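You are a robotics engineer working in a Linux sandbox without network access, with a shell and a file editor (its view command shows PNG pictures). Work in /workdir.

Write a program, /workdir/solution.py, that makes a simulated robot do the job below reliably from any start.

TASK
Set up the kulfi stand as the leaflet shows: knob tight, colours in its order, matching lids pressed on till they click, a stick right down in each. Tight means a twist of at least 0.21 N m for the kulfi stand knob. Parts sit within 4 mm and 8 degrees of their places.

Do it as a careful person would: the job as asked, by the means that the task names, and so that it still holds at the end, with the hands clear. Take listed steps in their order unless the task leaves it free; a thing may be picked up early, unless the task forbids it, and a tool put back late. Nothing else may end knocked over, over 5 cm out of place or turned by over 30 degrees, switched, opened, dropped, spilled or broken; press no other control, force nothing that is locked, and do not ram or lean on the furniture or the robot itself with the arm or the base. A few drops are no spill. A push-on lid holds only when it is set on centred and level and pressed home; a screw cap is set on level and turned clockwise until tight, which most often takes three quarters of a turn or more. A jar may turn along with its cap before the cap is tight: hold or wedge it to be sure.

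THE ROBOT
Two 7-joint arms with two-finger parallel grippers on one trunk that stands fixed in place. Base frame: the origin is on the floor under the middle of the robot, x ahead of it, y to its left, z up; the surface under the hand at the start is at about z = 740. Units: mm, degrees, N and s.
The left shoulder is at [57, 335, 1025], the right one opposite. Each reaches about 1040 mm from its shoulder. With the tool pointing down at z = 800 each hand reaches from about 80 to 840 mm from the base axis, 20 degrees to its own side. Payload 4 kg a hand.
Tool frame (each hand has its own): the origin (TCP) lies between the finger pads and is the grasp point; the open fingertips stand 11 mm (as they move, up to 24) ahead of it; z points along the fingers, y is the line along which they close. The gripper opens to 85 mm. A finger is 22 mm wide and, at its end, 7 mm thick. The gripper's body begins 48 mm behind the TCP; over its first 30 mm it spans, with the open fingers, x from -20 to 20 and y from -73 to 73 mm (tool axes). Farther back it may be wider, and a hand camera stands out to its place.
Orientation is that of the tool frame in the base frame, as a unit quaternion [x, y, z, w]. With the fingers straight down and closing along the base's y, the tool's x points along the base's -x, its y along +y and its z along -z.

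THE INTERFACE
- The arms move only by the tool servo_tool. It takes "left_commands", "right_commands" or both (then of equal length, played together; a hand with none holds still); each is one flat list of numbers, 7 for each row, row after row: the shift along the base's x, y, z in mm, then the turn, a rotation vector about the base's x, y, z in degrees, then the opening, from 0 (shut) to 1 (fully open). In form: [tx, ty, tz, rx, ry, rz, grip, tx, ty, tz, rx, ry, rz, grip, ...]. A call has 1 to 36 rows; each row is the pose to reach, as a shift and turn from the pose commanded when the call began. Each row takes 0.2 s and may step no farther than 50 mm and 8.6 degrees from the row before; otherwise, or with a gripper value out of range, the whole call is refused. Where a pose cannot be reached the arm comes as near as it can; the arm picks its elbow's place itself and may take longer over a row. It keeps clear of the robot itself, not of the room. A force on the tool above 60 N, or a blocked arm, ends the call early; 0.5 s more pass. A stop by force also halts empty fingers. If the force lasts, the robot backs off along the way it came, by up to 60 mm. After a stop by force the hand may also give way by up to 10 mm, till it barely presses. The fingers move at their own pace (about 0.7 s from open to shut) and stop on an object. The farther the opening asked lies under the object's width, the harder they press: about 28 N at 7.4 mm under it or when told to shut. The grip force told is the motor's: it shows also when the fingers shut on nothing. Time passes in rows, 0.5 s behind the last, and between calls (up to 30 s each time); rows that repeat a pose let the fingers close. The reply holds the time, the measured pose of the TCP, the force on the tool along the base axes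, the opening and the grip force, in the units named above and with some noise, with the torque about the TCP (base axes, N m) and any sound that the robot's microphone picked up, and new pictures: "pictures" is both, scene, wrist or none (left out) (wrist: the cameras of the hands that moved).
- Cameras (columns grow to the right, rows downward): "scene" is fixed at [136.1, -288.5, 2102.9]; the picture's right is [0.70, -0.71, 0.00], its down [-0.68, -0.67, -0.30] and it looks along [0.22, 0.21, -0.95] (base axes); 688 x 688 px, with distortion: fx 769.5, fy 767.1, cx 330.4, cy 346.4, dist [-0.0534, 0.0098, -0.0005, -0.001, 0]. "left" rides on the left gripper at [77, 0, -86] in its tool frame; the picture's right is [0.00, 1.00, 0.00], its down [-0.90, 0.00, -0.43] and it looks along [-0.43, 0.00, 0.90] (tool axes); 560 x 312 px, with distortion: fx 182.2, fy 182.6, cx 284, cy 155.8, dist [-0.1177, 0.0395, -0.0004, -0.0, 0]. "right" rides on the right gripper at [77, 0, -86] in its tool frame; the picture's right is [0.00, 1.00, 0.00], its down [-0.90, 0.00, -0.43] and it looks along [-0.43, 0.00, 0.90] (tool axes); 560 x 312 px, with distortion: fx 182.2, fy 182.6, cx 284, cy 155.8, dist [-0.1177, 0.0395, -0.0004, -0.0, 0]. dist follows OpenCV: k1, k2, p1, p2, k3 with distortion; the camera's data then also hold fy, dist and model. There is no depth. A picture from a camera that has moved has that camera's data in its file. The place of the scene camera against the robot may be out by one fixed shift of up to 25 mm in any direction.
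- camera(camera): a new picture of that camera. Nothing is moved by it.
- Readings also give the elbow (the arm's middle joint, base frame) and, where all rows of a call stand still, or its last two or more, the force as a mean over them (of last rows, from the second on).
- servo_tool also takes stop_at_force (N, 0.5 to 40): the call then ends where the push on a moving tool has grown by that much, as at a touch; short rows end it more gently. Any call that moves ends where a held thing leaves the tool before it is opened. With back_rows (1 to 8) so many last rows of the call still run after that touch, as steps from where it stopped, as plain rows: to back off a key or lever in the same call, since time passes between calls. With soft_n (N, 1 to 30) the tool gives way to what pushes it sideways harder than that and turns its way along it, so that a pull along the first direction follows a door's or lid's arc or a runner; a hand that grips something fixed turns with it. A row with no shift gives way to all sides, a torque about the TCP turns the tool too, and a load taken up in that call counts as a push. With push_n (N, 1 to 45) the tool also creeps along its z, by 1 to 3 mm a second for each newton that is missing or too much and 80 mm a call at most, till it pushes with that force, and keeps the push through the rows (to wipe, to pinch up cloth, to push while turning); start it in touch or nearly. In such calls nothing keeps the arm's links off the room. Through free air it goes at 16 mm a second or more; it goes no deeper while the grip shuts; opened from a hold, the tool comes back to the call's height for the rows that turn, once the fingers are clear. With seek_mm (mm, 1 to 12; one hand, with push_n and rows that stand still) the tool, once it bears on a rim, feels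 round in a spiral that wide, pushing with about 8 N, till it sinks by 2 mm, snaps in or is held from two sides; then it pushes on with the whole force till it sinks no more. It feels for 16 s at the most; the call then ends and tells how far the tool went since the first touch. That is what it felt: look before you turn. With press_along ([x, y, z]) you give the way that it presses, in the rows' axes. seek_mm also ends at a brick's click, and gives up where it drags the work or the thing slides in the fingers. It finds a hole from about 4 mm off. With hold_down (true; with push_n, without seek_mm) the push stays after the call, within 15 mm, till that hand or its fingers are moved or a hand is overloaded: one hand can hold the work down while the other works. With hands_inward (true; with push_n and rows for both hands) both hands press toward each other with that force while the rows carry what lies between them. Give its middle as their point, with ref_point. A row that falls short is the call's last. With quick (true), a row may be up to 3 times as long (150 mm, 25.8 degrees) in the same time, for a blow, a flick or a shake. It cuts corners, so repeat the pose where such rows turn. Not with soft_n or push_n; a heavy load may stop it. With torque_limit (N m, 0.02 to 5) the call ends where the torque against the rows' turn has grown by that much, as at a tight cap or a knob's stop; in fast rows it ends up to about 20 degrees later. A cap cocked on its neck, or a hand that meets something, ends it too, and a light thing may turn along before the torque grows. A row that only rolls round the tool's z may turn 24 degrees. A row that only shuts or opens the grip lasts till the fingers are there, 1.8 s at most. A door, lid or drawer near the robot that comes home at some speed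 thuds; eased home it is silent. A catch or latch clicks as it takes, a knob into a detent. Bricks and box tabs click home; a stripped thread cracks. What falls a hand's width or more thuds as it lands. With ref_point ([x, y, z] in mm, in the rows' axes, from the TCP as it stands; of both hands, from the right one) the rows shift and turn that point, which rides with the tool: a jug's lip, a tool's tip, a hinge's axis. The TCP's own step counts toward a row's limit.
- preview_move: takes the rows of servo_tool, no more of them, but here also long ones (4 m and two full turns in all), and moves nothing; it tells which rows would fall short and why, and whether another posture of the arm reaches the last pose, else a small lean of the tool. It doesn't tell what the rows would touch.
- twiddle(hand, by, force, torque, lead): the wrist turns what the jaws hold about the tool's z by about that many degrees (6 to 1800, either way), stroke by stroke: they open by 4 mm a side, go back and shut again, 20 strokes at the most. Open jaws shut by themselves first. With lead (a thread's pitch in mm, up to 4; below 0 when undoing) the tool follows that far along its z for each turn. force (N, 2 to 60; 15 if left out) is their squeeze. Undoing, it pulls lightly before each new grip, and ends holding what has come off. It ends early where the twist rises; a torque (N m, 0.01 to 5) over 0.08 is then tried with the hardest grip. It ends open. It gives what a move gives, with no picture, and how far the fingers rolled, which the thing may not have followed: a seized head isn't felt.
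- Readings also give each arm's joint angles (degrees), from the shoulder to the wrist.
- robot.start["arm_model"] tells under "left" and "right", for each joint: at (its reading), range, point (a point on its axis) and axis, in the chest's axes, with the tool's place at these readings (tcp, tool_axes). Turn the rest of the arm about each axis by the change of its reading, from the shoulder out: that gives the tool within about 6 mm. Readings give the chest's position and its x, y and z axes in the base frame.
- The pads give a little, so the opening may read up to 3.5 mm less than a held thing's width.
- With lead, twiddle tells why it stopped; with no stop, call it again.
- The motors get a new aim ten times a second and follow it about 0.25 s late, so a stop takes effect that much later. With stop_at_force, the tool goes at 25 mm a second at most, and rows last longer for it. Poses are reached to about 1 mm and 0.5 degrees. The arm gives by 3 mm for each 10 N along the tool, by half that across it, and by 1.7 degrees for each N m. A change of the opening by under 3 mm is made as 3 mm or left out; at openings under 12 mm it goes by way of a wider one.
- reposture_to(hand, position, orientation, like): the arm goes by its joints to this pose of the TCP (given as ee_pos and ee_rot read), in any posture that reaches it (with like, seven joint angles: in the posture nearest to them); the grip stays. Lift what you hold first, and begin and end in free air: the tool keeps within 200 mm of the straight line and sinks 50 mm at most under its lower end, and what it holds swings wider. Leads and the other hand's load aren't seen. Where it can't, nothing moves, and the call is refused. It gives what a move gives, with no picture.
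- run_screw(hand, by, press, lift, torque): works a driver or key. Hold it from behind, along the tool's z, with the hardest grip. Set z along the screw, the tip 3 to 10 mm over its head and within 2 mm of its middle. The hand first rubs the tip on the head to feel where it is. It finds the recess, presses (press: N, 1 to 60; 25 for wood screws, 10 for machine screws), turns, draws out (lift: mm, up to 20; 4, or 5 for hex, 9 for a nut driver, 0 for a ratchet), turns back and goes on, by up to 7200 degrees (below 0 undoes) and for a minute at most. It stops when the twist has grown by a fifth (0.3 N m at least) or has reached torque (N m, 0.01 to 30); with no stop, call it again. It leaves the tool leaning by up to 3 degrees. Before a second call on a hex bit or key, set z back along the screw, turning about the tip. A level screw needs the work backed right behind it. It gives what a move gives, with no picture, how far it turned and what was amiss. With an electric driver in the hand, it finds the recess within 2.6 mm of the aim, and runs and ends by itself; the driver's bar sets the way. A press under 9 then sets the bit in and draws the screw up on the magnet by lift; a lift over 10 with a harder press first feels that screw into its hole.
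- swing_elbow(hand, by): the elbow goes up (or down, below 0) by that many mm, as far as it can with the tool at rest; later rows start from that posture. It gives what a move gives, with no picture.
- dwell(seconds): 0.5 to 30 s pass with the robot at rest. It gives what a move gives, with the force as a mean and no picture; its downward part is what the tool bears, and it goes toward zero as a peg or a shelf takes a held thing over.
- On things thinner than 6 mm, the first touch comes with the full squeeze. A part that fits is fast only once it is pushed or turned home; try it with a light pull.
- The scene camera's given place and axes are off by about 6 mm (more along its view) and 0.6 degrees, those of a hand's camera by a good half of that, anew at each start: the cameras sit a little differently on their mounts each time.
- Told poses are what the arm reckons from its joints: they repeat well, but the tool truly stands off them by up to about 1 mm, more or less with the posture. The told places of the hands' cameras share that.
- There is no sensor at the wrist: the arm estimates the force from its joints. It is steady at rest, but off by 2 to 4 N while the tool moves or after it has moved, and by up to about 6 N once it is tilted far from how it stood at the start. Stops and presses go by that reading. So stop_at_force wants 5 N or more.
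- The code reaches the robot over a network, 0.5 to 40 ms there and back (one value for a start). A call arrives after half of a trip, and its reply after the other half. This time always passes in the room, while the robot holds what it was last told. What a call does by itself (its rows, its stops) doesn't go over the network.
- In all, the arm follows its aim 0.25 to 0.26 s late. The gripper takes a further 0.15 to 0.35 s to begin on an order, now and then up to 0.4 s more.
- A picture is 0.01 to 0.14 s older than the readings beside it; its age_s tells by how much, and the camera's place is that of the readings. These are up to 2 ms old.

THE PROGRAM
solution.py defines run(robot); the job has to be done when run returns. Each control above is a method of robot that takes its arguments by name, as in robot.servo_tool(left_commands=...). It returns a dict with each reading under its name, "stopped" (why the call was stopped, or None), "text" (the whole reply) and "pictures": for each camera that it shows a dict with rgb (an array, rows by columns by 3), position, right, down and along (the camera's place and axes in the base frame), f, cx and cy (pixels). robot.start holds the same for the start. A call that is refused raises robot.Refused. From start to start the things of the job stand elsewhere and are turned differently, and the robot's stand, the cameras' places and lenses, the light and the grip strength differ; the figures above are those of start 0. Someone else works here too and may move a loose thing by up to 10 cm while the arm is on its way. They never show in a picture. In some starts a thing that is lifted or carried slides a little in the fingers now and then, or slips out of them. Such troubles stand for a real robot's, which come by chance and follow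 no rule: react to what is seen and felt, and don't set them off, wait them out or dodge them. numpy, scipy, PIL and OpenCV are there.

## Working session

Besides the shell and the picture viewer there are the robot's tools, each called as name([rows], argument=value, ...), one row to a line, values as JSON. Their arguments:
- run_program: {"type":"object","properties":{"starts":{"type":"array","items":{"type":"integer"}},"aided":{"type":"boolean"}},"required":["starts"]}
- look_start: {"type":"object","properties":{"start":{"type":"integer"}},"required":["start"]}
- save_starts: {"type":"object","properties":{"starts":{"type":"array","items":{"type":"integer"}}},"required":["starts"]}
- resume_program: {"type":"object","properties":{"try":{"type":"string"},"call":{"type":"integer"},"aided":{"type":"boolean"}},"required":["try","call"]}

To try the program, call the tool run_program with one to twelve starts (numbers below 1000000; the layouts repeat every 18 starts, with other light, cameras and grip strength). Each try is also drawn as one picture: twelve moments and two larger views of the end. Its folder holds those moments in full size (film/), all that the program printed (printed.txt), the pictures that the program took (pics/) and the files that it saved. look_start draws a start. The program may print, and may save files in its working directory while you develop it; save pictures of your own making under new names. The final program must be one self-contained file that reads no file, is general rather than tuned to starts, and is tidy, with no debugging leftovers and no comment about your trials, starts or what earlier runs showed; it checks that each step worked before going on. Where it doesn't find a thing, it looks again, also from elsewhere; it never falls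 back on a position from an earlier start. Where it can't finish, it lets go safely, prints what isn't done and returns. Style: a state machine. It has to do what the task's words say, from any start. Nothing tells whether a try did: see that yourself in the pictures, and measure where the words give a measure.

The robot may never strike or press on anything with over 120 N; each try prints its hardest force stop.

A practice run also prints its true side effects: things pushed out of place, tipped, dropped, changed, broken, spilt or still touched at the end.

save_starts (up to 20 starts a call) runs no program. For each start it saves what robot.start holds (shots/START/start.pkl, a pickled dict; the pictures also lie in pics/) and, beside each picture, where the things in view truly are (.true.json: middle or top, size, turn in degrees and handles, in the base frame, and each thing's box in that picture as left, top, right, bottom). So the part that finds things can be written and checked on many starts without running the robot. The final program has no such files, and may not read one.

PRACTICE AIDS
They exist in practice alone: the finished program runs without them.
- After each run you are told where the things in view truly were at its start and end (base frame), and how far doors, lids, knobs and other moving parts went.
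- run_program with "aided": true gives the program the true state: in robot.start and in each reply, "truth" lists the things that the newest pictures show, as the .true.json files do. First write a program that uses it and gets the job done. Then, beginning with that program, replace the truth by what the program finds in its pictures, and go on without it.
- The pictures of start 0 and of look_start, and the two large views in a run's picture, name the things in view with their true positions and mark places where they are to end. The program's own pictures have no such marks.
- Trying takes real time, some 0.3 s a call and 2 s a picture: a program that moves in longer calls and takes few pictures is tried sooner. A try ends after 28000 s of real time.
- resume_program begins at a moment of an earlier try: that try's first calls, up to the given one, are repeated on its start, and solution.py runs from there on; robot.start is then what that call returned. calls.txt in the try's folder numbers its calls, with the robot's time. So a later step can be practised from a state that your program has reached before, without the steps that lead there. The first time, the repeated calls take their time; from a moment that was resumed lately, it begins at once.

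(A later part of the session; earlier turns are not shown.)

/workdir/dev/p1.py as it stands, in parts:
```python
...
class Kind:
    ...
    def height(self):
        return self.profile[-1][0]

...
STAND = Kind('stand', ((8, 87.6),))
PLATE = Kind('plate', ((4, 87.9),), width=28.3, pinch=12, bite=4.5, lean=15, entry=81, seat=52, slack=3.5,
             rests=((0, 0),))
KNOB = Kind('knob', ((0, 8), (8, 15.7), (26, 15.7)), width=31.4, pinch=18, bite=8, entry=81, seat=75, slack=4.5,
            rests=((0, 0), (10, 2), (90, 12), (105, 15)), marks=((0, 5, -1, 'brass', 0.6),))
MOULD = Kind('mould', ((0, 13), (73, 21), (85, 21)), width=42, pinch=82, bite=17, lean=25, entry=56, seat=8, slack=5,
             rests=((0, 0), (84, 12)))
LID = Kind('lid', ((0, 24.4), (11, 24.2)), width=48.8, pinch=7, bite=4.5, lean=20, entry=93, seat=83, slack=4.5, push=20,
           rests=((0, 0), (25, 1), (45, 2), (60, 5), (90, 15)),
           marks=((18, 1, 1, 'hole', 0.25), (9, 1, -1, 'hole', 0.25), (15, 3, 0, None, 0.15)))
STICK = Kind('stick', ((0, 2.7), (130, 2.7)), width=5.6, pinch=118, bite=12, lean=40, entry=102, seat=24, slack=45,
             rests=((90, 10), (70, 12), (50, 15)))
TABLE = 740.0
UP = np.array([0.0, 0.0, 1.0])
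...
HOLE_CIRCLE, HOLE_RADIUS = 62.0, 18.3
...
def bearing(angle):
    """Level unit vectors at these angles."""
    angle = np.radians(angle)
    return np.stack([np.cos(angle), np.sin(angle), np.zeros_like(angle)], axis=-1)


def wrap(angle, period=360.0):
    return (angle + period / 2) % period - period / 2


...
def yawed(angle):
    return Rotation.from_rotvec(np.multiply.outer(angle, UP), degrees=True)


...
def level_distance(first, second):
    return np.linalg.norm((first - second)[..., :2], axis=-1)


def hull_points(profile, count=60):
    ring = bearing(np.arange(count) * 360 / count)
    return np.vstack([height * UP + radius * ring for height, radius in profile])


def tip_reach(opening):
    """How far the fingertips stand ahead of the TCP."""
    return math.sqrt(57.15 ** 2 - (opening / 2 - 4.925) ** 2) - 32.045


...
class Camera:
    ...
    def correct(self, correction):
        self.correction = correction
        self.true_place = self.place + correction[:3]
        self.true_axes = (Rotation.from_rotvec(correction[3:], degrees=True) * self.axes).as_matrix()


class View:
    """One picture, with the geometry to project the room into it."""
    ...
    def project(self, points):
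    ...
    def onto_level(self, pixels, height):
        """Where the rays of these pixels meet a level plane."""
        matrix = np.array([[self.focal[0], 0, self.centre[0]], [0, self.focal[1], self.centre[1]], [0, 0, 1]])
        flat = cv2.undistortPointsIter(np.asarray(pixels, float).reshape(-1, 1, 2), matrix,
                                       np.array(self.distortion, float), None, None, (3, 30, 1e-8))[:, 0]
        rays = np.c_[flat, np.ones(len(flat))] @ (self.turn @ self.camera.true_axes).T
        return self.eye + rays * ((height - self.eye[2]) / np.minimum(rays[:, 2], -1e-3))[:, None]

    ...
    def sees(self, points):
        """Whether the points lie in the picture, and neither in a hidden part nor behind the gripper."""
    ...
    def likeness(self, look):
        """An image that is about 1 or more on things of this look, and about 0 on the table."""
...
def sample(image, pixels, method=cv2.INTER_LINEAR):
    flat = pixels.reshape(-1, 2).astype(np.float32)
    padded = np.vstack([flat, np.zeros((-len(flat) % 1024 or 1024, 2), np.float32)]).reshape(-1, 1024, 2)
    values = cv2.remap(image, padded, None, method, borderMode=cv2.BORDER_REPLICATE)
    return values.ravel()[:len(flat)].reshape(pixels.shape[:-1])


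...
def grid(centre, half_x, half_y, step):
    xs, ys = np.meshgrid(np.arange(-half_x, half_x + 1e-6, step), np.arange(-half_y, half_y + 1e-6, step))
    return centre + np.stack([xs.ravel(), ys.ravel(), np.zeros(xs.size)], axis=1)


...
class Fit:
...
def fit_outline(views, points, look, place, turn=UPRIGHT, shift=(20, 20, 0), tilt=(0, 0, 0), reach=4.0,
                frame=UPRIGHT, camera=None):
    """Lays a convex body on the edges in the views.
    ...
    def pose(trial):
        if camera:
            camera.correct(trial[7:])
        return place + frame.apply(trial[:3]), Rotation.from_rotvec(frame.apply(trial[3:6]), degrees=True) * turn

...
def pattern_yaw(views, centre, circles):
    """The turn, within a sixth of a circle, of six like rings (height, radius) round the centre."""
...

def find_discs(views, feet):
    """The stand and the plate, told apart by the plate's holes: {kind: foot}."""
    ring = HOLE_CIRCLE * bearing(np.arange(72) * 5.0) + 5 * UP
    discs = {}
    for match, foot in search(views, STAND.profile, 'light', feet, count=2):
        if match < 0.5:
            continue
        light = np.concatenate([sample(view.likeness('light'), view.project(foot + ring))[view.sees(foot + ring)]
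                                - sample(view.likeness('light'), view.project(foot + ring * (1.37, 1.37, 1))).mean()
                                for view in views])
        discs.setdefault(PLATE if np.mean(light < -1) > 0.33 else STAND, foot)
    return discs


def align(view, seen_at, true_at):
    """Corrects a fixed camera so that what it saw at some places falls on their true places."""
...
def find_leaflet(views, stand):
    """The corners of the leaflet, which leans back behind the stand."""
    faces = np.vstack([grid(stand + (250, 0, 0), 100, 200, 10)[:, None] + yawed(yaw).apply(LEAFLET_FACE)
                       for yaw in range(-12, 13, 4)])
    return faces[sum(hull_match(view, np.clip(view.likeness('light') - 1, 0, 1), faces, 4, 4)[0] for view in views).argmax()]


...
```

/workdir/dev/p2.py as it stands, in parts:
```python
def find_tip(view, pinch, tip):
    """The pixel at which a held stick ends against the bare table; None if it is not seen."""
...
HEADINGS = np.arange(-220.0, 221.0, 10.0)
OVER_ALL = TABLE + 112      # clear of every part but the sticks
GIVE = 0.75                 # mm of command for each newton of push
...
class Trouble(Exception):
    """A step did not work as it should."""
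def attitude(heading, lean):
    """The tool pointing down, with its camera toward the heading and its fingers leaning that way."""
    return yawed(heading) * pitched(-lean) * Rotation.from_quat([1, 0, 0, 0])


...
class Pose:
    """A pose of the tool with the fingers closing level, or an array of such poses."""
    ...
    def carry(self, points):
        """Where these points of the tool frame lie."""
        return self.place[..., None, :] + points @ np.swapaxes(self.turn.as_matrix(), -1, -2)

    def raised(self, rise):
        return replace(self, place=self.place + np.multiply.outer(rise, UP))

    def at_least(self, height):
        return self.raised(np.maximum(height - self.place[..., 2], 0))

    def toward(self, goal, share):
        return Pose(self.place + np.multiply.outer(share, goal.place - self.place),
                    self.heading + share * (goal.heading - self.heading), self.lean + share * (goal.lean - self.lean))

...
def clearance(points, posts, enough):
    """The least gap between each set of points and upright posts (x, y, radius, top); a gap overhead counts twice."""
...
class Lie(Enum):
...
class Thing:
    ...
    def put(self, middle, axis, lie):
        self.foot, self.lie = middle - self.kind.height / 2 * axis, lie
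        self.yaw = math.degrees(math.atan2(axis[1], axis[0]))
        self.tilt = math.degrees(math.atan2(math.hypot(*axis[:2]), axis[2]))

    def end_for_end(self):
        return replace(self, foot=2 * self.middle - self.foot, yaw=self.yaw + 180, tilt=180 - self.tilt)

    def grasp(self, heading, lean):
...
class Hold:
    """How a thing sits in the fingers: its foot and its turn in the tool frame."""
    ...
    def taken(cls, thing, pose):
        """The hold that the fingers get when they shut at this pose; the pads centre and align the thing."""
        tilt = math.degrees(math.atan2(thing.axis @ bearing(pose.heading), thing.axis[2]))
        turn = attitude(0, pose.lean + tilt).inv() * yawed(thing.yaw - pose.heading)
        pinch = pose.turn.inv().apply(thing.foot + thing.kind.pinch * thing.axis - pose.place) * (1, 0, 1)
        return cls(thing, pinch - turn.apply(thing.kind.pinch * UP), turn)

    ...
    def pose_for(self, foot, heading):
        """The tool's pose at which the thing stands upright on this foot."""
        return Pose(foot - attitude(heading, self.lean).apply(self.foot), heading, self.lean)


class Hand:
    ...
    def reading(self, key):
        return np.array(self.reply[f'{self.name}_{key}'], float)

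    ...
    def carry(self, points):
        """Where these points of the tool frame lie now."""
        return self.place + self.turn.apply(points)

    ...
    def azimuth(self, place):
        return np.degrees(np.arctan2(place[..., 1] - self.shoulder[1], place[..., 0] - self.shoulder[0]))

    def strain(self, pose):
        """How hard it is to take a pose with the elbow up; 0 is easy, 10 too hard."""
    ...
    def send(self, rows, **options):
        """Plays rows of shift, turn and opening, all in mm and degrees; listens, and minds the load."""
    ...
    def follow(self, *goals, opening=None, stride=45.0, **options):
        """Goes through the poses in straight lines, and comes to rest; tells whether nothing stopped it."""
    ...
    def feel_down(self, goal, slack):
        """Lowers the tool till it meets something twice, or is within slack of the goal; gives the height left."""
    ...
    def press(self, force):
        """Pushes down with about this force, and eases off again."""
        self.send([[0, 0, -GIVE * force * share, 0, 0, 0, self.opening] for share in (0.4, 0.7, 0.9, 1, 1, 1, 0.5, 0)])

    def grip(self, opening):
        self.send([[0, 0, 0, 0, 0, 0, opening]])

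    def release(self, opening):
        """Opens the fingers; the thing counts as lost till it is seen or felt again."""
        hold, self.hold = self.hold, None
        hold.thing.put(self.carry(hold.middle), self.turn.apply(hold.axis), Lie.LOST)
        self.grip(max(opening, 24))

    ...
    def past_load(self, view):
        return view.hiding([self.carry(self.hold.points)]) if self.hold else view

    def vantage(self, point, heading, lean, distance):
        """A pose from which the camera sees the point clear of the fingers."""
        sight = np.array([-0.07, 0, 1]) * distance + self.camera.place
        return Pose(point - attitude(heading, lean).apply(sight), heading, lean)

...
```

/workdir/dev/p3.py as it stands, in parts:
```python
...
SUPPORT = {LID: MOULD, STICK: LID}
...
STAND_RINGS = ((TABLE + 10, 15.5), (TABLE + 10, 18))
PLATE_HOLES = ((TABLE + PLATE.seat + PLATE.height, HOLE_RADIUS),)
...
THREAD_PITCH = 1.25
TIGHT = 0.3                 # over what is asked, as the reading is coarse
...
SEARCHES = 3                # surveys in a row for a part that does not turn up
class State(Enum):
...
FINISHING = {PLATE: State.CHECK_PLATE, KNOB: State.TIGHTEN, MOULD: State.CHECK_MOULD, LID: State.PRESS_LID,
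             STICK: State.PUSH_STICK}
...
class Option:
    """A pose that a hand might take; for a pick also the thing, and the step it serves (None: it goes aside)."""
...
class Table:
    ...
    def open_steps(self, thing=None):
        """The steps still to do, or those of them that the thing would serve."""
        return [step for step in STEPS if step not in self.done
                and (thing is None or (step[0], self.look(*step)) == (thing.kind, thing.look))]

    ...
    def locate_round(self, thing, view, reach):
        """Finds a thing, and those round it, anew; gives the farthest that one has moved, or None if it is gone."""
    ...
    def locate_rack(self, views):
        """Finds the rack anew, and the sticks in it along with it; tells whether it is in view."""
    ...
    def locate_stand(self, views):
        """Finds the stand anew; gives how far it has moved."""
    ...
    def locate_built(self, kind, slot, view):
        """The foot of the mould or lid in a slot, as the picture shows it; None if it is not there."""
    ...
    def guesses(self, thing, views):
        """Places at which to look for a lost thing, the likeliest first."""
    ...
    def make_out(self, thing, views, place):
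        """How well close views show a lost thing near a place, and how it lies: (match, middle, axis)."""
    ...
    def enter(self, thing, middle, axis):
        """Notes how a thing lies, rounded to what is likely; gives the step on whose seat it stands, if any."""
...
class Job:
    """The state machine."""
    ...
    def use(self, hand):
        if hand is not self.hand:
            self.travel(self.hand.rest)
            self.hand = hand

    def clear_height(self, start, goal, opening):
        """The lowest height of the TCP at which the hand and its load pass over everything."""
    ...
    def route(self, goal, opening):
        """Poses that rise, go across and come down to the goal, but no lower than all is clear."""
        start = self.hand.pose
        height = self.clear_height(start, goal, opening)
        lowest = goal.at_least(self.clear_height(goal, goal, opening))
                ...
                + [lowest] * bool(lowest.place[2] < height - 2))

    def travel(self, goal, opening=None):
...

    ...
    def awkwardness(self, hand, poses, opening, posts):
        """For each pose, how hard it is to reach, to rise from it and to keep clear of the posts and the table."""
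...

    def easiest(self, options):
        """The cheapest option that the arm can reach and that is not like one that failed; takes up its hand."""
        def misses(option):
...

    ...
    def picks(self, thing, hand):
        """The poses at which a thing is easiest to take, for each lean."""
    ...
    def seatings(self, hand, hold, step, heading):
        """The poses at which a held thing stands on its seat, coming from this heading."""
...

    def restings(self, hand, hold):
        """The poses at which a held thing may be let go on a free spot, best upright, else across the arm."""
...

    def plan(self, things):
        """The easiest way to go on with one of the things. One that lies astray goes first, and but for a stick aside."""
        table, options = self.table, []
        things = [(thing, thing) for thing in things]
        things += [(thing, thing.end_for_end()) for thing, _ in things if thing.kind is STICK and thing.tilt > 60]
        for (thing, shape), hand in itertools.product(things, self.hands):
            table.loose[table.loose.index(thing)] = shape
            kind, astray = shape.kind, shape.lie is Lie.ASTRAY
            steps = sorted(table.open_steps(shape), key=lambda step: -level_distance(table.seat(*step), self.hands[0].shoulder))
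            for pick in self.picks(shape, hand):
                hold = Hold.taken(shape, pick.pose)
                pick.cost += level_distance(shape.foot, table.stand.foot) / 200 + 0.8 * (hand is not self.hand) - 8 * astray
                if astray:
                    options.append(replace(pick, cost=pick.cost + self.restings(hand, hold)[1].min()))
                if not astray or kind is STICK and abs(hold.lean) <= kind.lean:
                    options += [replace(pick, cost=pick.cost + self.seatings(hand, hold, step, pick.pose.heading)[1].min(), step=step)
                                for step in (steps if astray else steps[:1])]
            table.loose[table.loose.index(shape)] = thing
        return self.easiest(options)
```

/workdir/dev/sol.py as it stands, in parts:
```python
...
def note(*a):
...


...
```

```bash
cd /workdir/dev; python - <<'E'
s=open('p3.py').read()
s=s[:s.index("    def plan(self, things):")]
s+='''    def ways(self, thing, hand):
        """The options for a hand to take a thing to a seat, the far ones first, or else aside."""
        table, kind, astray, options = self.table, thing.kind, thing.lie is Lie.ASTRAY, []
        steps = sorted(table.open_steps(thing), key=lambda step: -level_distance(table.seat(*step), self.hands[0].shoulder))
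        for pick in self.picks(thing, hand):
            hold = Hold.taken(thing, pick.pose)
            cost = pick.cost + level_distance(thing.foot, table.stand.foot) / 200 + 0.8 * (hand is not self.hand) - 8 * astray
            if astray:
                options.append(replace(pick, cost=cost + self.restings(hand, hold)[1].min()))
            if not astray or kind is STICK and abs(hold.lean) <= kind.lean:
                options += [replace(pick, cost=cost + self.seatings(hand, hold, step, pick.pose.heading)[1].min(), step=step)
                            for step in (steps if astray else steps[:1])]
        return options

    def plan(self, things):
        """The easiest option to go on with one of the things; a lying stick may be taken by either end."""
        options = []
        for thing, hand in itertools.product(things, self.hands):
            options += self.ways(thing, hand)
            if thing.kind is STICK and thing.tilt > 60:
                thing.turn_round()
                options += self.ways(thing, hand)
        best = self.easiest(options)
        if level_distance(best.thing.grasp(best.pose.heading, best.pose.lean).place, best.pose.place) > 40:
            best.thing.turn_round()
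        note('plan', best.thing.kind.name, best.thing.look, best.thing.lie.name, 'to', best.step[1] if best.step else 'ASIDE', 'cost', best.cost, best.hand.name, 'lean', best.pose.lean, 'heading', best.pose.heading, 'from', best.thing.foot, 'holdlean', Hold.taken(best.thing, best.pose).lean)  # DEV
        return best

    def easiest_pose(self, poses, costs):
        return self.easiest([Option(costs[k], self.hand, poses[k]) for k in np.argsort(costs)[:200]]).pose

    # Looking for things

    def look_round(self):
        """Pictures of the whole table from both hands, each time from other places."""
        ahead = self.table.stand.foot[0] - 140 if self.table.stand else 420
        shift = (0, -40, 30)[(self.entries[State.SURVEY] - 1) % 3]
        views = []
        for hand in self.hands:
            self.use(hand)
            for aside in (330 - 2 * shift, 60 - shift):
                self.travel(Pose(np.array([ahead + shift, aside * hand.side, 1080]), 0, 20))
                views.append(hand.view())
            if hand not in self.stand_for:
                self.calibrate(views[-1])
        return views

    def calibrate(self, view):
        """Corrects the working hand's camera on the bare stand, seen from four sides."""
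        hand = self.hand
        foot = find_discs([view], grid(np.array([550, 0, TABLE]), 250, 250, 5)).get(STAND)
        if foot is None:
            raise Trouble('the stand is not in sight')
        views = [view]
        for swing, back in ((-95 * hand.side, 30), (0, 70), (95 * hand.side, 30)):
            heading = hand.azimuth(foot) + swing
            self.travel(Pose(foot + 175 * UP - back * bearing(heading), heading))
            views.append(hand.view())
        fit = fit_outline(views, hull_points(STAND.profile), 'light', foot, shift=(20, 20, 1), reach=8, camera=hand.camera)
        note('calibrate', hand.name, fit.support, fit.growth, fit.place, hand.camera.correction)  # DEV
        if fit.support < 0.8:
            hand.camera.correct(np.zeros(6))
            raise Trouble('the stand did not keep its place')
        foot = fit.place * (1, 1, 0) + TABLE * UP
        self.stand_for[hand] = Thing(STAND, 'light', foot, wrap(pattern_yaw(views, foot, STAND_RINGS) - 30, 60) + 30)
        self.table.stand = replace(self.stand_for[hand])

    def align_scene(self, scene, views):
        """Corrects the scene camera on the stand and the plate, as the hands see them."""
        places = grid(self.table.stand.foot + (0, 100, 0), 300, 450, 5)
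        discs = [(pictures, find_discs(pictures, places)) for pictures in ([scene], views)]
        if all(len(feet) == 2 for _, feet in discs):
            align(scene, *([fit_outline(pictures, hull_points(kind.profile), 'light', feet[kind]).place
                            for kind in (STAND, PLATE)] for pictures, feet in discs))

    def look_closely(self, place):
        """Three pictures of a place, from different sides."""
        self.use(self.hands[int(place[1] > 0)])
        hand, views = self.hand, []
        poses = hand.vantage(place, *map(np.ravel, np.meshgrid(HEADINGS, (-10, 10, 25))), 250)
        eyes = poses.carry(hand.camera.place[None])[:, 0]
        costs = self.awkwardness(hand, poses, hand.opening, self.table.posts()) + (25 - poses.lean) / 20
        for _ in range(3):
            self.travel(self.easiest_pose(poses, costs))
            views.append(hand.view())
            costs += 8 * np.exp(-(level_distance(eyes, views[-1].eye) / 100) ** 2)
        return views

    def track_down(self, thing):
        """Looks for a lost thing where it may be; gives the step on whose seat it is found, if any."""
        least, sure = (0.35, 0.45) if thing.kind is KNOB else (0.5, 0.62)
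        best = (least, None, None)
        for place in self.table.guesses(thing, self.overview):
            best = max(best, self.table.make_out(thing, self.look_closely(place), place), key=lambda entry: entry[0])
            if best[0] > sure:
                break
        if best[1] is None:
            print(f'a {thing.kind.name} is not in sight')
            return None
        step = self.table.enter(thing, *best[1:])
        note('FOUND', thing.kind.name, thing.look, thing.lie.name, 'match', best[0], 'middle', thing.middle, 'yaw', thing.yaw, 'tilt', thing.tilt, step and step[1], truth_near(thing))  # DEV
        return step

    # Taking

    def sight(self, thing, heading, lean):
        """Finds the thing anew from above, and from nearer; tells whether the plan for it still holds."""
        hand, poise = self.hand, thing.kind.bite + 22
        moved = self.table.locate_round(thing, hand.view(), 120)
        if moved is None:
            self.travel(hand.vantage(thing.foot, heading, lean, 330))
            if self.table.locate_round(thing, hand.view(), 160) is None:
                thing.lie = Lie.LOST
                raise Trouble(f'the {thing.kind.name} is not where it was')
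            self.travel(thing.grasp(heading, lean).raised(poise))
            moved = self.table.locate_round(thing, hand.view(), 8) or 0
        if moved < 10 and hand.place[2] > thing.grasp(heading, lean).place[2] + poise + 15:
            hand.follow(thing.grasp(heading, lean).raised(poise))
            moved = self.table.locate_round(thing, hand.view(), 120) or 0
        return moved < 10

    def grasp(self, thing, heading, lean):
        """Lowers the fingers round the thing and shuts them; tells whether they have it."""
        hand, kind, opening = self.hand, thing.kind, self.hand.opening
        goal = thing.grasp(heading, lean)
        hand.follow(goal.at_least(hand.place[2]))
        by_touch = 5 if kind is STICK and thing.lie is Lie.ASTRAY else 0
        left = hand.feel_down(goal.raised(-by_touch), slack=1.5 + 1.5 * by_touch) - by_touch
        note('grasp', 'left', left, 'err', hand.place - goal.place)  # DEV
        if left < 4 and level_distance(goal.place, hand.place) < 4:
            hand.grip(0)
            note('shut', hand.width, hand.reading('gripper_force'), hand.place - goal.place)  # DEV
            if -3.5 < hand.width - kind.width < 3 and hand.width > 3:
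                hand.hold, hand.clicked = Hold.taken(thing, replace(goal, place=hand.place)), False
                thing.lie = Lie.HELD
                return True
            hand.grip(opening)
        hand.follow(hand.pose.raised(kind.bite + 22))
        return False

    def lift(self):
        """Raises what was taken; near the table's edge on a slope toward its middle, where there is room."""
        hand, posts = self.hand, self.table.posts()
        low, points = hand.pose.raised(10), hand.points(0)
        top = low.at_least(self.clear_height(low, low, 0))
        run = np.clip(self.table.stand.foot[0] - 50 - low.place[0], 0, 120)
        slopes = (replace(top, place=top.place + share * run * bearing(angle))
                  for share in (1, 0.5) for angle in (0, 20, -20, 40, -40, 60, -60))
        gap = clearance(low.carry(points), posts, 8) - 1
        top = next((goal for goal in slopes if hand.strain(goal) < 3
                    and clearance(low.toward(goal, np.linspace(0, 1, 25)).carry(points), posts, 8).min() > gap), top)
        note('lift', top.place - low.place)  # DEV
        if not hand.follow(low, top, stride=35):
            raise Trouble('the hand was stopped as it rose')

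    # Setting

    def measure_hold(self, least=0.0):
        """Looks how the thing sits in the fingers, and notes a slide of at least so much; gives the view past it."""
        hand, hold, view = self.hand, self.hand.hold, self.hand.view()
        kind, turn = hold.thing.kind, hand.turn * hold.turn
        if kind in (PLATE, MOULD, LID):
            pinch = hand.carry(hold.foot + kind.pinch * hold.axis)
            fits = [fit_outline([view], hull_points(kind.profile) - kind.pinch * UP, hold.thing.look,
                                pinch + hand.turn.apply(slide), turn, shift=(1.5, 0.3, 1.5), tilt=(0.4, 1.5, 0), frame=hand.turn)
                    for slide in ((0, 0, 0), (4, 0, 0), (-4, 0, 0), (0, 0, 4))]
            fit = max(fits, key=lambda fit: fit.support + 0.12 * (fit is fits[0]))
            foot = fit.place - fit.turn.apply(kind.pinch * UP)
            note('hold', kind.name, least, 'sups', [round(float(f.support), 2) for f in fits], 'g', fit.growth, 'shift', hand.turn.inv().apply(fit.place - pinch), 'tilt', hand.turn.inv().apply((fit.turn * turn.inv()).as_rotvec(degrees=True)), 'w', hand.width)  # DEV
            if fit.support > 0.5 and level_distance(foot, hand.carry(hold.foot)) >= least:
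                if kind is PLATE:
                    yaw = pattern_yaw([view], foot, ((foot[2] + kind.height, HOLE_RADIUS),))
                    fit.turn = yawed(yaw - fit.turn.as_euler('ZYX', degrees=True)[0]) * fit.turn
                hand.hold = Hold(hold.thing, hand.turn.inv().apply(foot - hand.place), hand.turn.inv() * fit.turn)
        return hand.past_load(view)

    def measure_tip(self, heading):
        """Holds the stick upright against the bare table, and looks where its tip is."""
        hand, hold = self.hand, self.hand.hold
        sight = attitude(heading, hold.lean).apply(hold.foot - hand.camera.place)
        midway = (hand.place + self.table.stand.foot) / 2 * (1, 1, 0) + (OVER_ALL + 50) * UP
        spots = grid(midway, 160, 160, 20)
        rays = spots[:, None] + np.linspace(0, 160, 17)[:, None] * sight / -sight[2]
        poses = hold.pose_for(spots, heading)
        costs = (level_distance(spots, midway) / 10 - clearance(rays, self.table.posts(), 35) + 2 * hand.strain(poses)
                 + np.maximum(self.table.stand.foot[0] - 150 - rays[:, -1, 0], 0))
        self.travel(self.easiest_pose(poses, costs / 2))
        view, pinch = hand.view(), hold.foot + STICK.pinch * hold.axis
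        pixel = find_tip(view, *hand.carry([pinch, hold.foot]))
        if pixel is not None:
            tip = view.onto_level(pixel, hand.carry(hold.foot)[2])[0] - STICK.radius * bearing(heading)
            tip = hand.turn.inv().apply(tip - hand.place)
            hand.hold = Hold(hold.thing, tip, Rotation.align_vectors([pinch - tip], [hold.axis])[0] * hold.turn)
        note('tip', 'NOT SEEN' if pixel is None else hand.hold.foot - hold.foot, 'world', hand.carry(hand.hold.foot), truth_near(Thing(STICK, '', hand.carry(hand.hold.foot))))  # DEV

    def find_seat(self, heading):
        """Carries the held part to the stand, and looks for what it is set on; gives where its foot belongs."""
        hand, table, (kind, slot) = self.hand, self.table, self.step
        for distance in (200, 200, 300, 200):
            aim = table.seat(kind, slot) + (kind.entry - kind.seat) * UP
            if kind is PLATE:       # it is so wide that the camera has to look past it
                aside = bearing(heading + 90)
                aim = table.stand.foot + math.copysign(180, aside @ (hand.place - aim)) * aside + 50 * UP
            self.travel(hand.vantage(aim, heading, hand.hold.lean, distance))
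            view = self.measure_hold()
            foot = table.locate_built(SUPPORT[kind], slot, view) if kind in SUPPORT else None
            if foot is not None:
                return foot + (kind.seat - SUPPORT[kind].seat) * UP
            if table.locate_stand([view]) < 10 and kind not in SUPPORT:
                if kind is PLATE and level_distance(table.stand.foot, self.stand_for[hand].foot) < 2.5:
                    table.stand = replace(self.stand_for[hand])
                return table.seat(kind, slot)
        raise Trouble(f'the place for the {kind.name} is not in sight')

    def seat_pose(self, foot, heading):
        """The pose, near this heading, at which the held part stands on a foot; the plate with its holes in line."""
        hold = self.hand.hold
        if hold.thing.kind is PLATE:
            held_yaw = (attitude(heading, hold.lean) * hold.turn).as_euler('ZYX', degrees=True)[0]
            heading += wrap(self.table.stand.yaw - held_yaw, 60)
        return hold.pose_for(foot, heading)

    def set_down(self, foot, heading):
        """Lowers the held part onto its seat, feeling for the way in if need be; tells whether it got there."""
        hand, (kind, slot) = self.hand, self.step
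        goal, poise = self.seat_pose(foot, heading), kind.entry - kind.seat + 8
        self.travel(goal.raised(poise))
        hand.follow(goal.raised(poise))
        view = self.measure_hold(least=1.5)
        lid = self.table.locate_built(LID, slot, view) if kind is STICK else None
        goal = self.seat_pose(foot if lid is None else lid + (STICK.seat - LID.seat) * UP, goal.heading)
        goal = spoil(self, goal)  # DEV
        if not hand.follow(goal.raised(poise)) or level_distance(hand.place, goal.place) > 4:
            self.misses.append((hand, goal))
            return False
        left = hand.feel_down(goal.raised(-8), slack=10.5) - 8
        note('set down', kind.name, 'left', left, 'err', (hand.place - goal.place)[:2], 'F', hand.reading('ft_force'), hand.reply['stopped'] is not None)  # DEV
        if left > kind.slack:
            hand.send(np.zeros((3, 7)), push_n=8, seek_mm=4, press_along=[0, 0, -1])
            note('seek', hand.place - goal.place, hand.reply['text'][-300:])  # DEV
            left = hand.feel_down(hand.pose.raised(goal.place[2] - 8 - hand.place[2]), slack=10.5) - 8
            note('after seek', left)  # DEV
        return abs(left) <= kind.slack or hand.clicked

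    def let_go(self, margin):
        """Opens the fingers, and lifts them off the part."""
        hand, kind = self.hand, self.hand.hold.thing.kind
        hand.release(kind.width + margin)
        hand.follow(hand.pose.raised(kind.bite + 45))

    def find_built(self):
        """The foot of the mould or lid just set, seen from two sides if need be."""
        hand, (kind, slot) = self.hand, self.step
        foot = self.table.locate_built(kind, slot, hand.view())
        if foot is None:
            top = self.table.seat(kind, slot) + kind.height * UP
            ahead = hand.azimuth(top)
            self.travel(hand.vantage(top, ahead - math.copysign(50, hand.pose.heading - ahead), 0, 200))
            foot = self.table.locate_built(kind, slot, hand.view())
        if foot is None:
            raise Trouble(f'the {kind.name} is not in its place')
        return foot

    def touch_top(self, top, opening, poise):
        """Sets the fingertips on something from so far above; gives by how much it is higher than this point."""
        hand = self.hand
        poses = Pose(top + tip_reach(opening) * UP + 0 * bearing(HEADINGS), HEADINGS)
        costs = self.awkwardness(hand, poses, opening, self.table.posts(step=self.step))
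        goal = self.easiest_pose(poses, costs + np.abs(HEADINGS - hand.pose.heading) / 100)
        self.travel(goal.raised(poise + 10), opening)
        hand.follow(goal.raised(poise))
        return hand.feel_down(goal.raised(-8), slack=11) - 8

    def stroke(self):
        """Presses the knob, so that the stand stays put, and turns it as far as the wrist goes; tells if it is tight."""
        hand, push, opening = self.hand, 10 * GIVE, KNOB.width + 10
        hand.grip(0)
        if abs(hand.width - KNOB.width) > 5:
            hand.grip(opening)
            raise Trouble('the knob is not on the stud')
        hand.send([[0, 0, -push, 0, 0, 0, 0]])
        ahead, before, twists = hand.azimuth(hand.place), hand.twist, []
        turns = np.arange(12, max(hand.pose.heading - ahead + 135, 13), 12)
        stopped = hand.send([[0, 0, -THREAD_PITCH * turn / 360, 0, 0, -turn, 0] for turn in turns], torque_limit=0.35)['stopped']
        note('stroke', hand.pose.heading - ahead, hand.place, 'F', hand.reading('ft_force'), 'M', before, hand.twist, 'w', hand.width, bool(stopped))  # DEV
        if stopped:
            hand.send([[0, 0, -push, 0, 0, 0, 0]])
        if stopped or hand.twist - before > TIGHT:
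            for _ in range(3):
                hand.send([[0, 0, 0, 0, 0, -turn, 0] for turn in (2, 4, 4)])
                twists.append(hand.twist)
        hand.grip(opening)
        if twists: note('nudges', twists, 'open', hand.twist)  # DEV
        tight = bool(twists) and np.mean(twists[1:]) - hand.twist > TIGHT
        back = 0 if tight else ahead + 130 - hand.pose.heading
        hand.send([[0, 0, push, 0, 0, turn, opening] for turn in np.linspace(0, back, 2 + int(abs(back) / 23))])
        return tight

    def complete(self):
        self.table.loose.remove(self.part)
        self.table.done.add(self.step)
        self.entries.clear()
        self.misses.clear()
        return State.FETCH if self.table.open_steps() else State.DONE

    # The states

    def unfold(self):
        for hand in self.hands:
            hand.unfold()
        return State.SURVEY

    def survey(self):
        """Looks over the whole table: reads the leaflet, and takes or checks the stock."""
        table = self.table
        scene = View(self.robot.camera(camera='scene')['pictures']['scene'], self.scene_camera)
        views = self.look_round()
        if not table.order:
            orders = Counter(filter(None, map(read_leaflet, views + [scene])))
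            note('leaflet', orders)  # DEV
            if not orders:
                raise Trouble('the leaflet is not legible')
            table.order = orders.most_common(1)[0][0]
        if table.loose:
            table.locate_stand(views)
        else:
            self.align_scene(scene, views)
        self.overview = views + [scene] * bool(self.scene_camera.correction.any())
        table.leaflet = find_leaflet(self.overview, table.stand.foot)
        if not table.locate_rack(self.overview) and not table.rack:
            raise Trouble('the stick rack is not in sight')
        (table.check_stock if table.loose else table.take_stock)(self.overview)
        return State.HUNT

    def hunt(self):
        """Looks for the lost parts, the bulky ones first."""
        lost = [thing for thing in self.table.loose if thing.lie is Lie.LOST]
        for thing in sorted(lost, key=lambda thing: (PLATE, MOULD, LID, KNOB, STICK).index(thing.kind)):
            step = self.track_down(thing)
            if step:
                self.part, self.step, self.hand.clicked = thing, step, False
                return FINISHING[thing.kind]
        return State.FETCH

    def fetch(self):
        """Takes a part for the next step of the leaflet."""
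        kind = self.table.open_steps()[0][0]
        things = [thing for thing in self.table.loose if thing.kind is kind and thing.known]
        self.searches = 0 if things else self.searches + 1
        if not things:
            return State.SET_ASIDE if self.searches < SEARCHES else State.GIVE_UP
        option = self.plan(things)
        thing, heading, lean = option.thing, option.pose.heading, option.pose.lean
        self.travel(option.pose.raised(kind.bite + 22), max(kind.width + 14, 24))
        if thing.lie is Lie.READY and not self.sight(thing, heading, lean):
            return State.FETCH
        if not self.grasp(thing, heading, lean):
            again = any(level_distance(pose.place, option.pose.place) < 20 for _, pose in self.misses)
            self.misses.append((self.hand, option.pose))
            if thing.lie is Lie.READY and not again:
                return State.FETCH
            thing.lie = Lie.LOST
            raise Trouble(f'the {kind.name} could not be taken')
        self.part, self.step = thing, option.step
        self.lift()
        return State.PLACE if option.step else State.SET_ASIDE

    def place(self):
        """Brings the held part onto its seat, and lets go of it."""
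        hand, kind = self.hand, self.part.kind
        for _ in range(3):
            heading = self.easiest_pose(*self.seatings(hand, hand.hold, self.step, hand.pose.heading)).heading
            if kind is STICK:
                self.measure_tip(heading)
            if self.set_down(self.find_seat(heading), heading):
                break
        else:
            raise Trouble(f'the {kind.name} does not go into its place')
        if kind.push:
            hand.press(kind.push)
            note('press', hand.clicked, hand.place, hand.width)  # DEV
        self.let_go(9)
        return FINISHING[kind]

    def check_plate(self):
        """Sees that the plate's holes stand over the stand's rings; else it is taken off again."""
        stand = self.table.stand
        turn = wrap(pattern_yaw([self.hand.view()], stand.foot, PLATE_HOLES) - stand.yaw, 60)
        note('plate turn', turn)  # DEV
        if abs(turn) < 4:
            return self.complete()
        self.part.put(self.table.seat(*self.step) + PLATE.height / 2 * UP, UP, Lie.ASTRAY)
        return State.FETCH

    def tighten(self):
        """Turns the knob clockwise, stroke by stroke, till its twist is felt."""
        hand = self.hand
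        seated = Thing(KNOB, 'dark', self.table.seat(*self.step))
        goal = seated.grasp(hand.azimuth(seated.foot) + 130, 0)
        self.travel(goal, KNOB.width + 14)
        if hand.feel_down(goal, slack=1.5) > 3 or not any(self.stroke() for _ in range(16)):
            self.part.lie = Lie.LOST
            raise Trouble('the knob does not come tight')
        hand.follow(hand.pose.raised(55))
        return self.complete()

    def check_mould(self):
        self.find_built()
        return self.complete()

    def press_lid(self):
        """Presses a lid that has not clicked yet with the fingertips, on both sides of its collar."""
        hand = self.hand
        if not hand.clicked:
            foot = self.find_built()
            left = self.touch_top(foot + LID.height * UP, 26, 14)
            for force in (24, 36):
                if not hand.clicked:
                    hand.press(force)
            note('press home', hand.clicked, left)  # DEV
            hand.follow(hand.pose.raised(40))
            if not hand.clicked:
                self.part.put(foot + (LID.height / 2 + np.clip(left, 0, 6)) * UP, UP, Lie.ASTRAY)
                return State.FETCH
        return self.complete()

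    def push_stick(self):
        """Pushes the stick down by its top, and feels that this stands at the right height."""
        hand, seat = self.hand, self.table.seat(*self.step)
        poise = max(self.part.foot[2] - seat[2], 0) + 12
        left = self.touch_top(self.part.middle * (1, 1, 0) + (seat[2] + STICK.height) * UP, 0, poise)
        note('push stick', left)  # DEV
        hand.follow(hand.pose.raised(poise + 25))
        if abs(left) > 3.5:
            self.part.lie = Lie.LOST
            raise Trouble('the stick is not right down')
        return self.complete()

    def set_aside(self):
        """Sets what is held down on a free spot, as upright as it can be, and brings the arm back to rest."""
        hand = self.hand
        if hand.hold:
            goal = self.easiest_pose(*self.restings(hand, hand.hold))
            note('aside', hand.hold.thing.kind.name, goal, 'tilt', wrap(hand.hold.lean - goal.lean))  # DEV
            self.travel(goal)
            hand.follow(goal.raised(25))
            left = hand.feel_down(goal.raised(-4), slack=8)
            note('aside left', left - 4)  # DEV
            self.let_go(14)
        hand.follow(*self.route(hand.rest, hand.opening))
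        return State.UNFOLD

    def finish(self):
        try:
            self.set_aside()
        except (Trouble, self.robot.Refused) as trouble:
            print(f'clearing the hands: {trouble}')
        missing = [kind.name if slot is None else f'{kind.name} {slot + 1}' for kind, slot in self.table.open_steps()]
        print('not done: ' + ', '.join(missing) if missing else 'the kulfi stand is set up')


def run(robot):
    Job(robot).run()
'''
open('p3.py','w').write(s)
s=open('p2.py').read()
s=s.replace('''    def end_for_end(self):
        return replace(self, foot=2 * self.middle - self.foot, yaw=self.yaw + 180, tilt=180 - self.tilt)
''','''    def turn_round(self):
        self.put(self.middle, -self.axis, self.lie)
''')
open('p2.py','w').write(s)
s=open('p1.py').read()
s=s.replace('''def find_discs(views, feet):''','''def colour_turn(views, centre, colours):
    """How far the stand has turned, if clearly, going by the colours of its moulds: {former direction: colour}."""
    turns, strength = np.arange(-180, 180, 1.5), 0
    rim = (MOULD.seat + MOULD.height) * UP + 17 * bearing(np.arange(12) * 30.0)
    for view, (direction, colour) in itertools.product(views, colours.items()):
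        points = centre + HOLE_CIRCLE * bearing(direction + turns)[:, None] + rim
        strength += np.where(view.sees(points), sample(view.likeness(colour), view.project(points)), 0.5).mean(1)
    strength = strength / (len(views) * len(colours)) - np.abs(turns) / 2000
    return turns[strength.argmax()] if strength.max() > strength[len(turns) // 2] + 0.15 else 0.0


def find_discs(views, feet):''')
open('p1.py','w').write(s)
E
grep -n "def read_leaflet" -B2 -A3 p1.py; grep -n "rightmost" p1.py
```

```text
571-
572-
573:def read_leaflet(view):
574-    """The colours of the leaflet's view from above, clockwise from the far left; None if not legible."""
575-    spots = []
576-    for colour in COLOURS:
604:    rightmost = np.argmin(offsets[:, 1] / np.linalg.norm(offsets, axis=1))
605:    order = tuple(spots[k][0] for k in np.roll(ring, 2 - rightmost))
```

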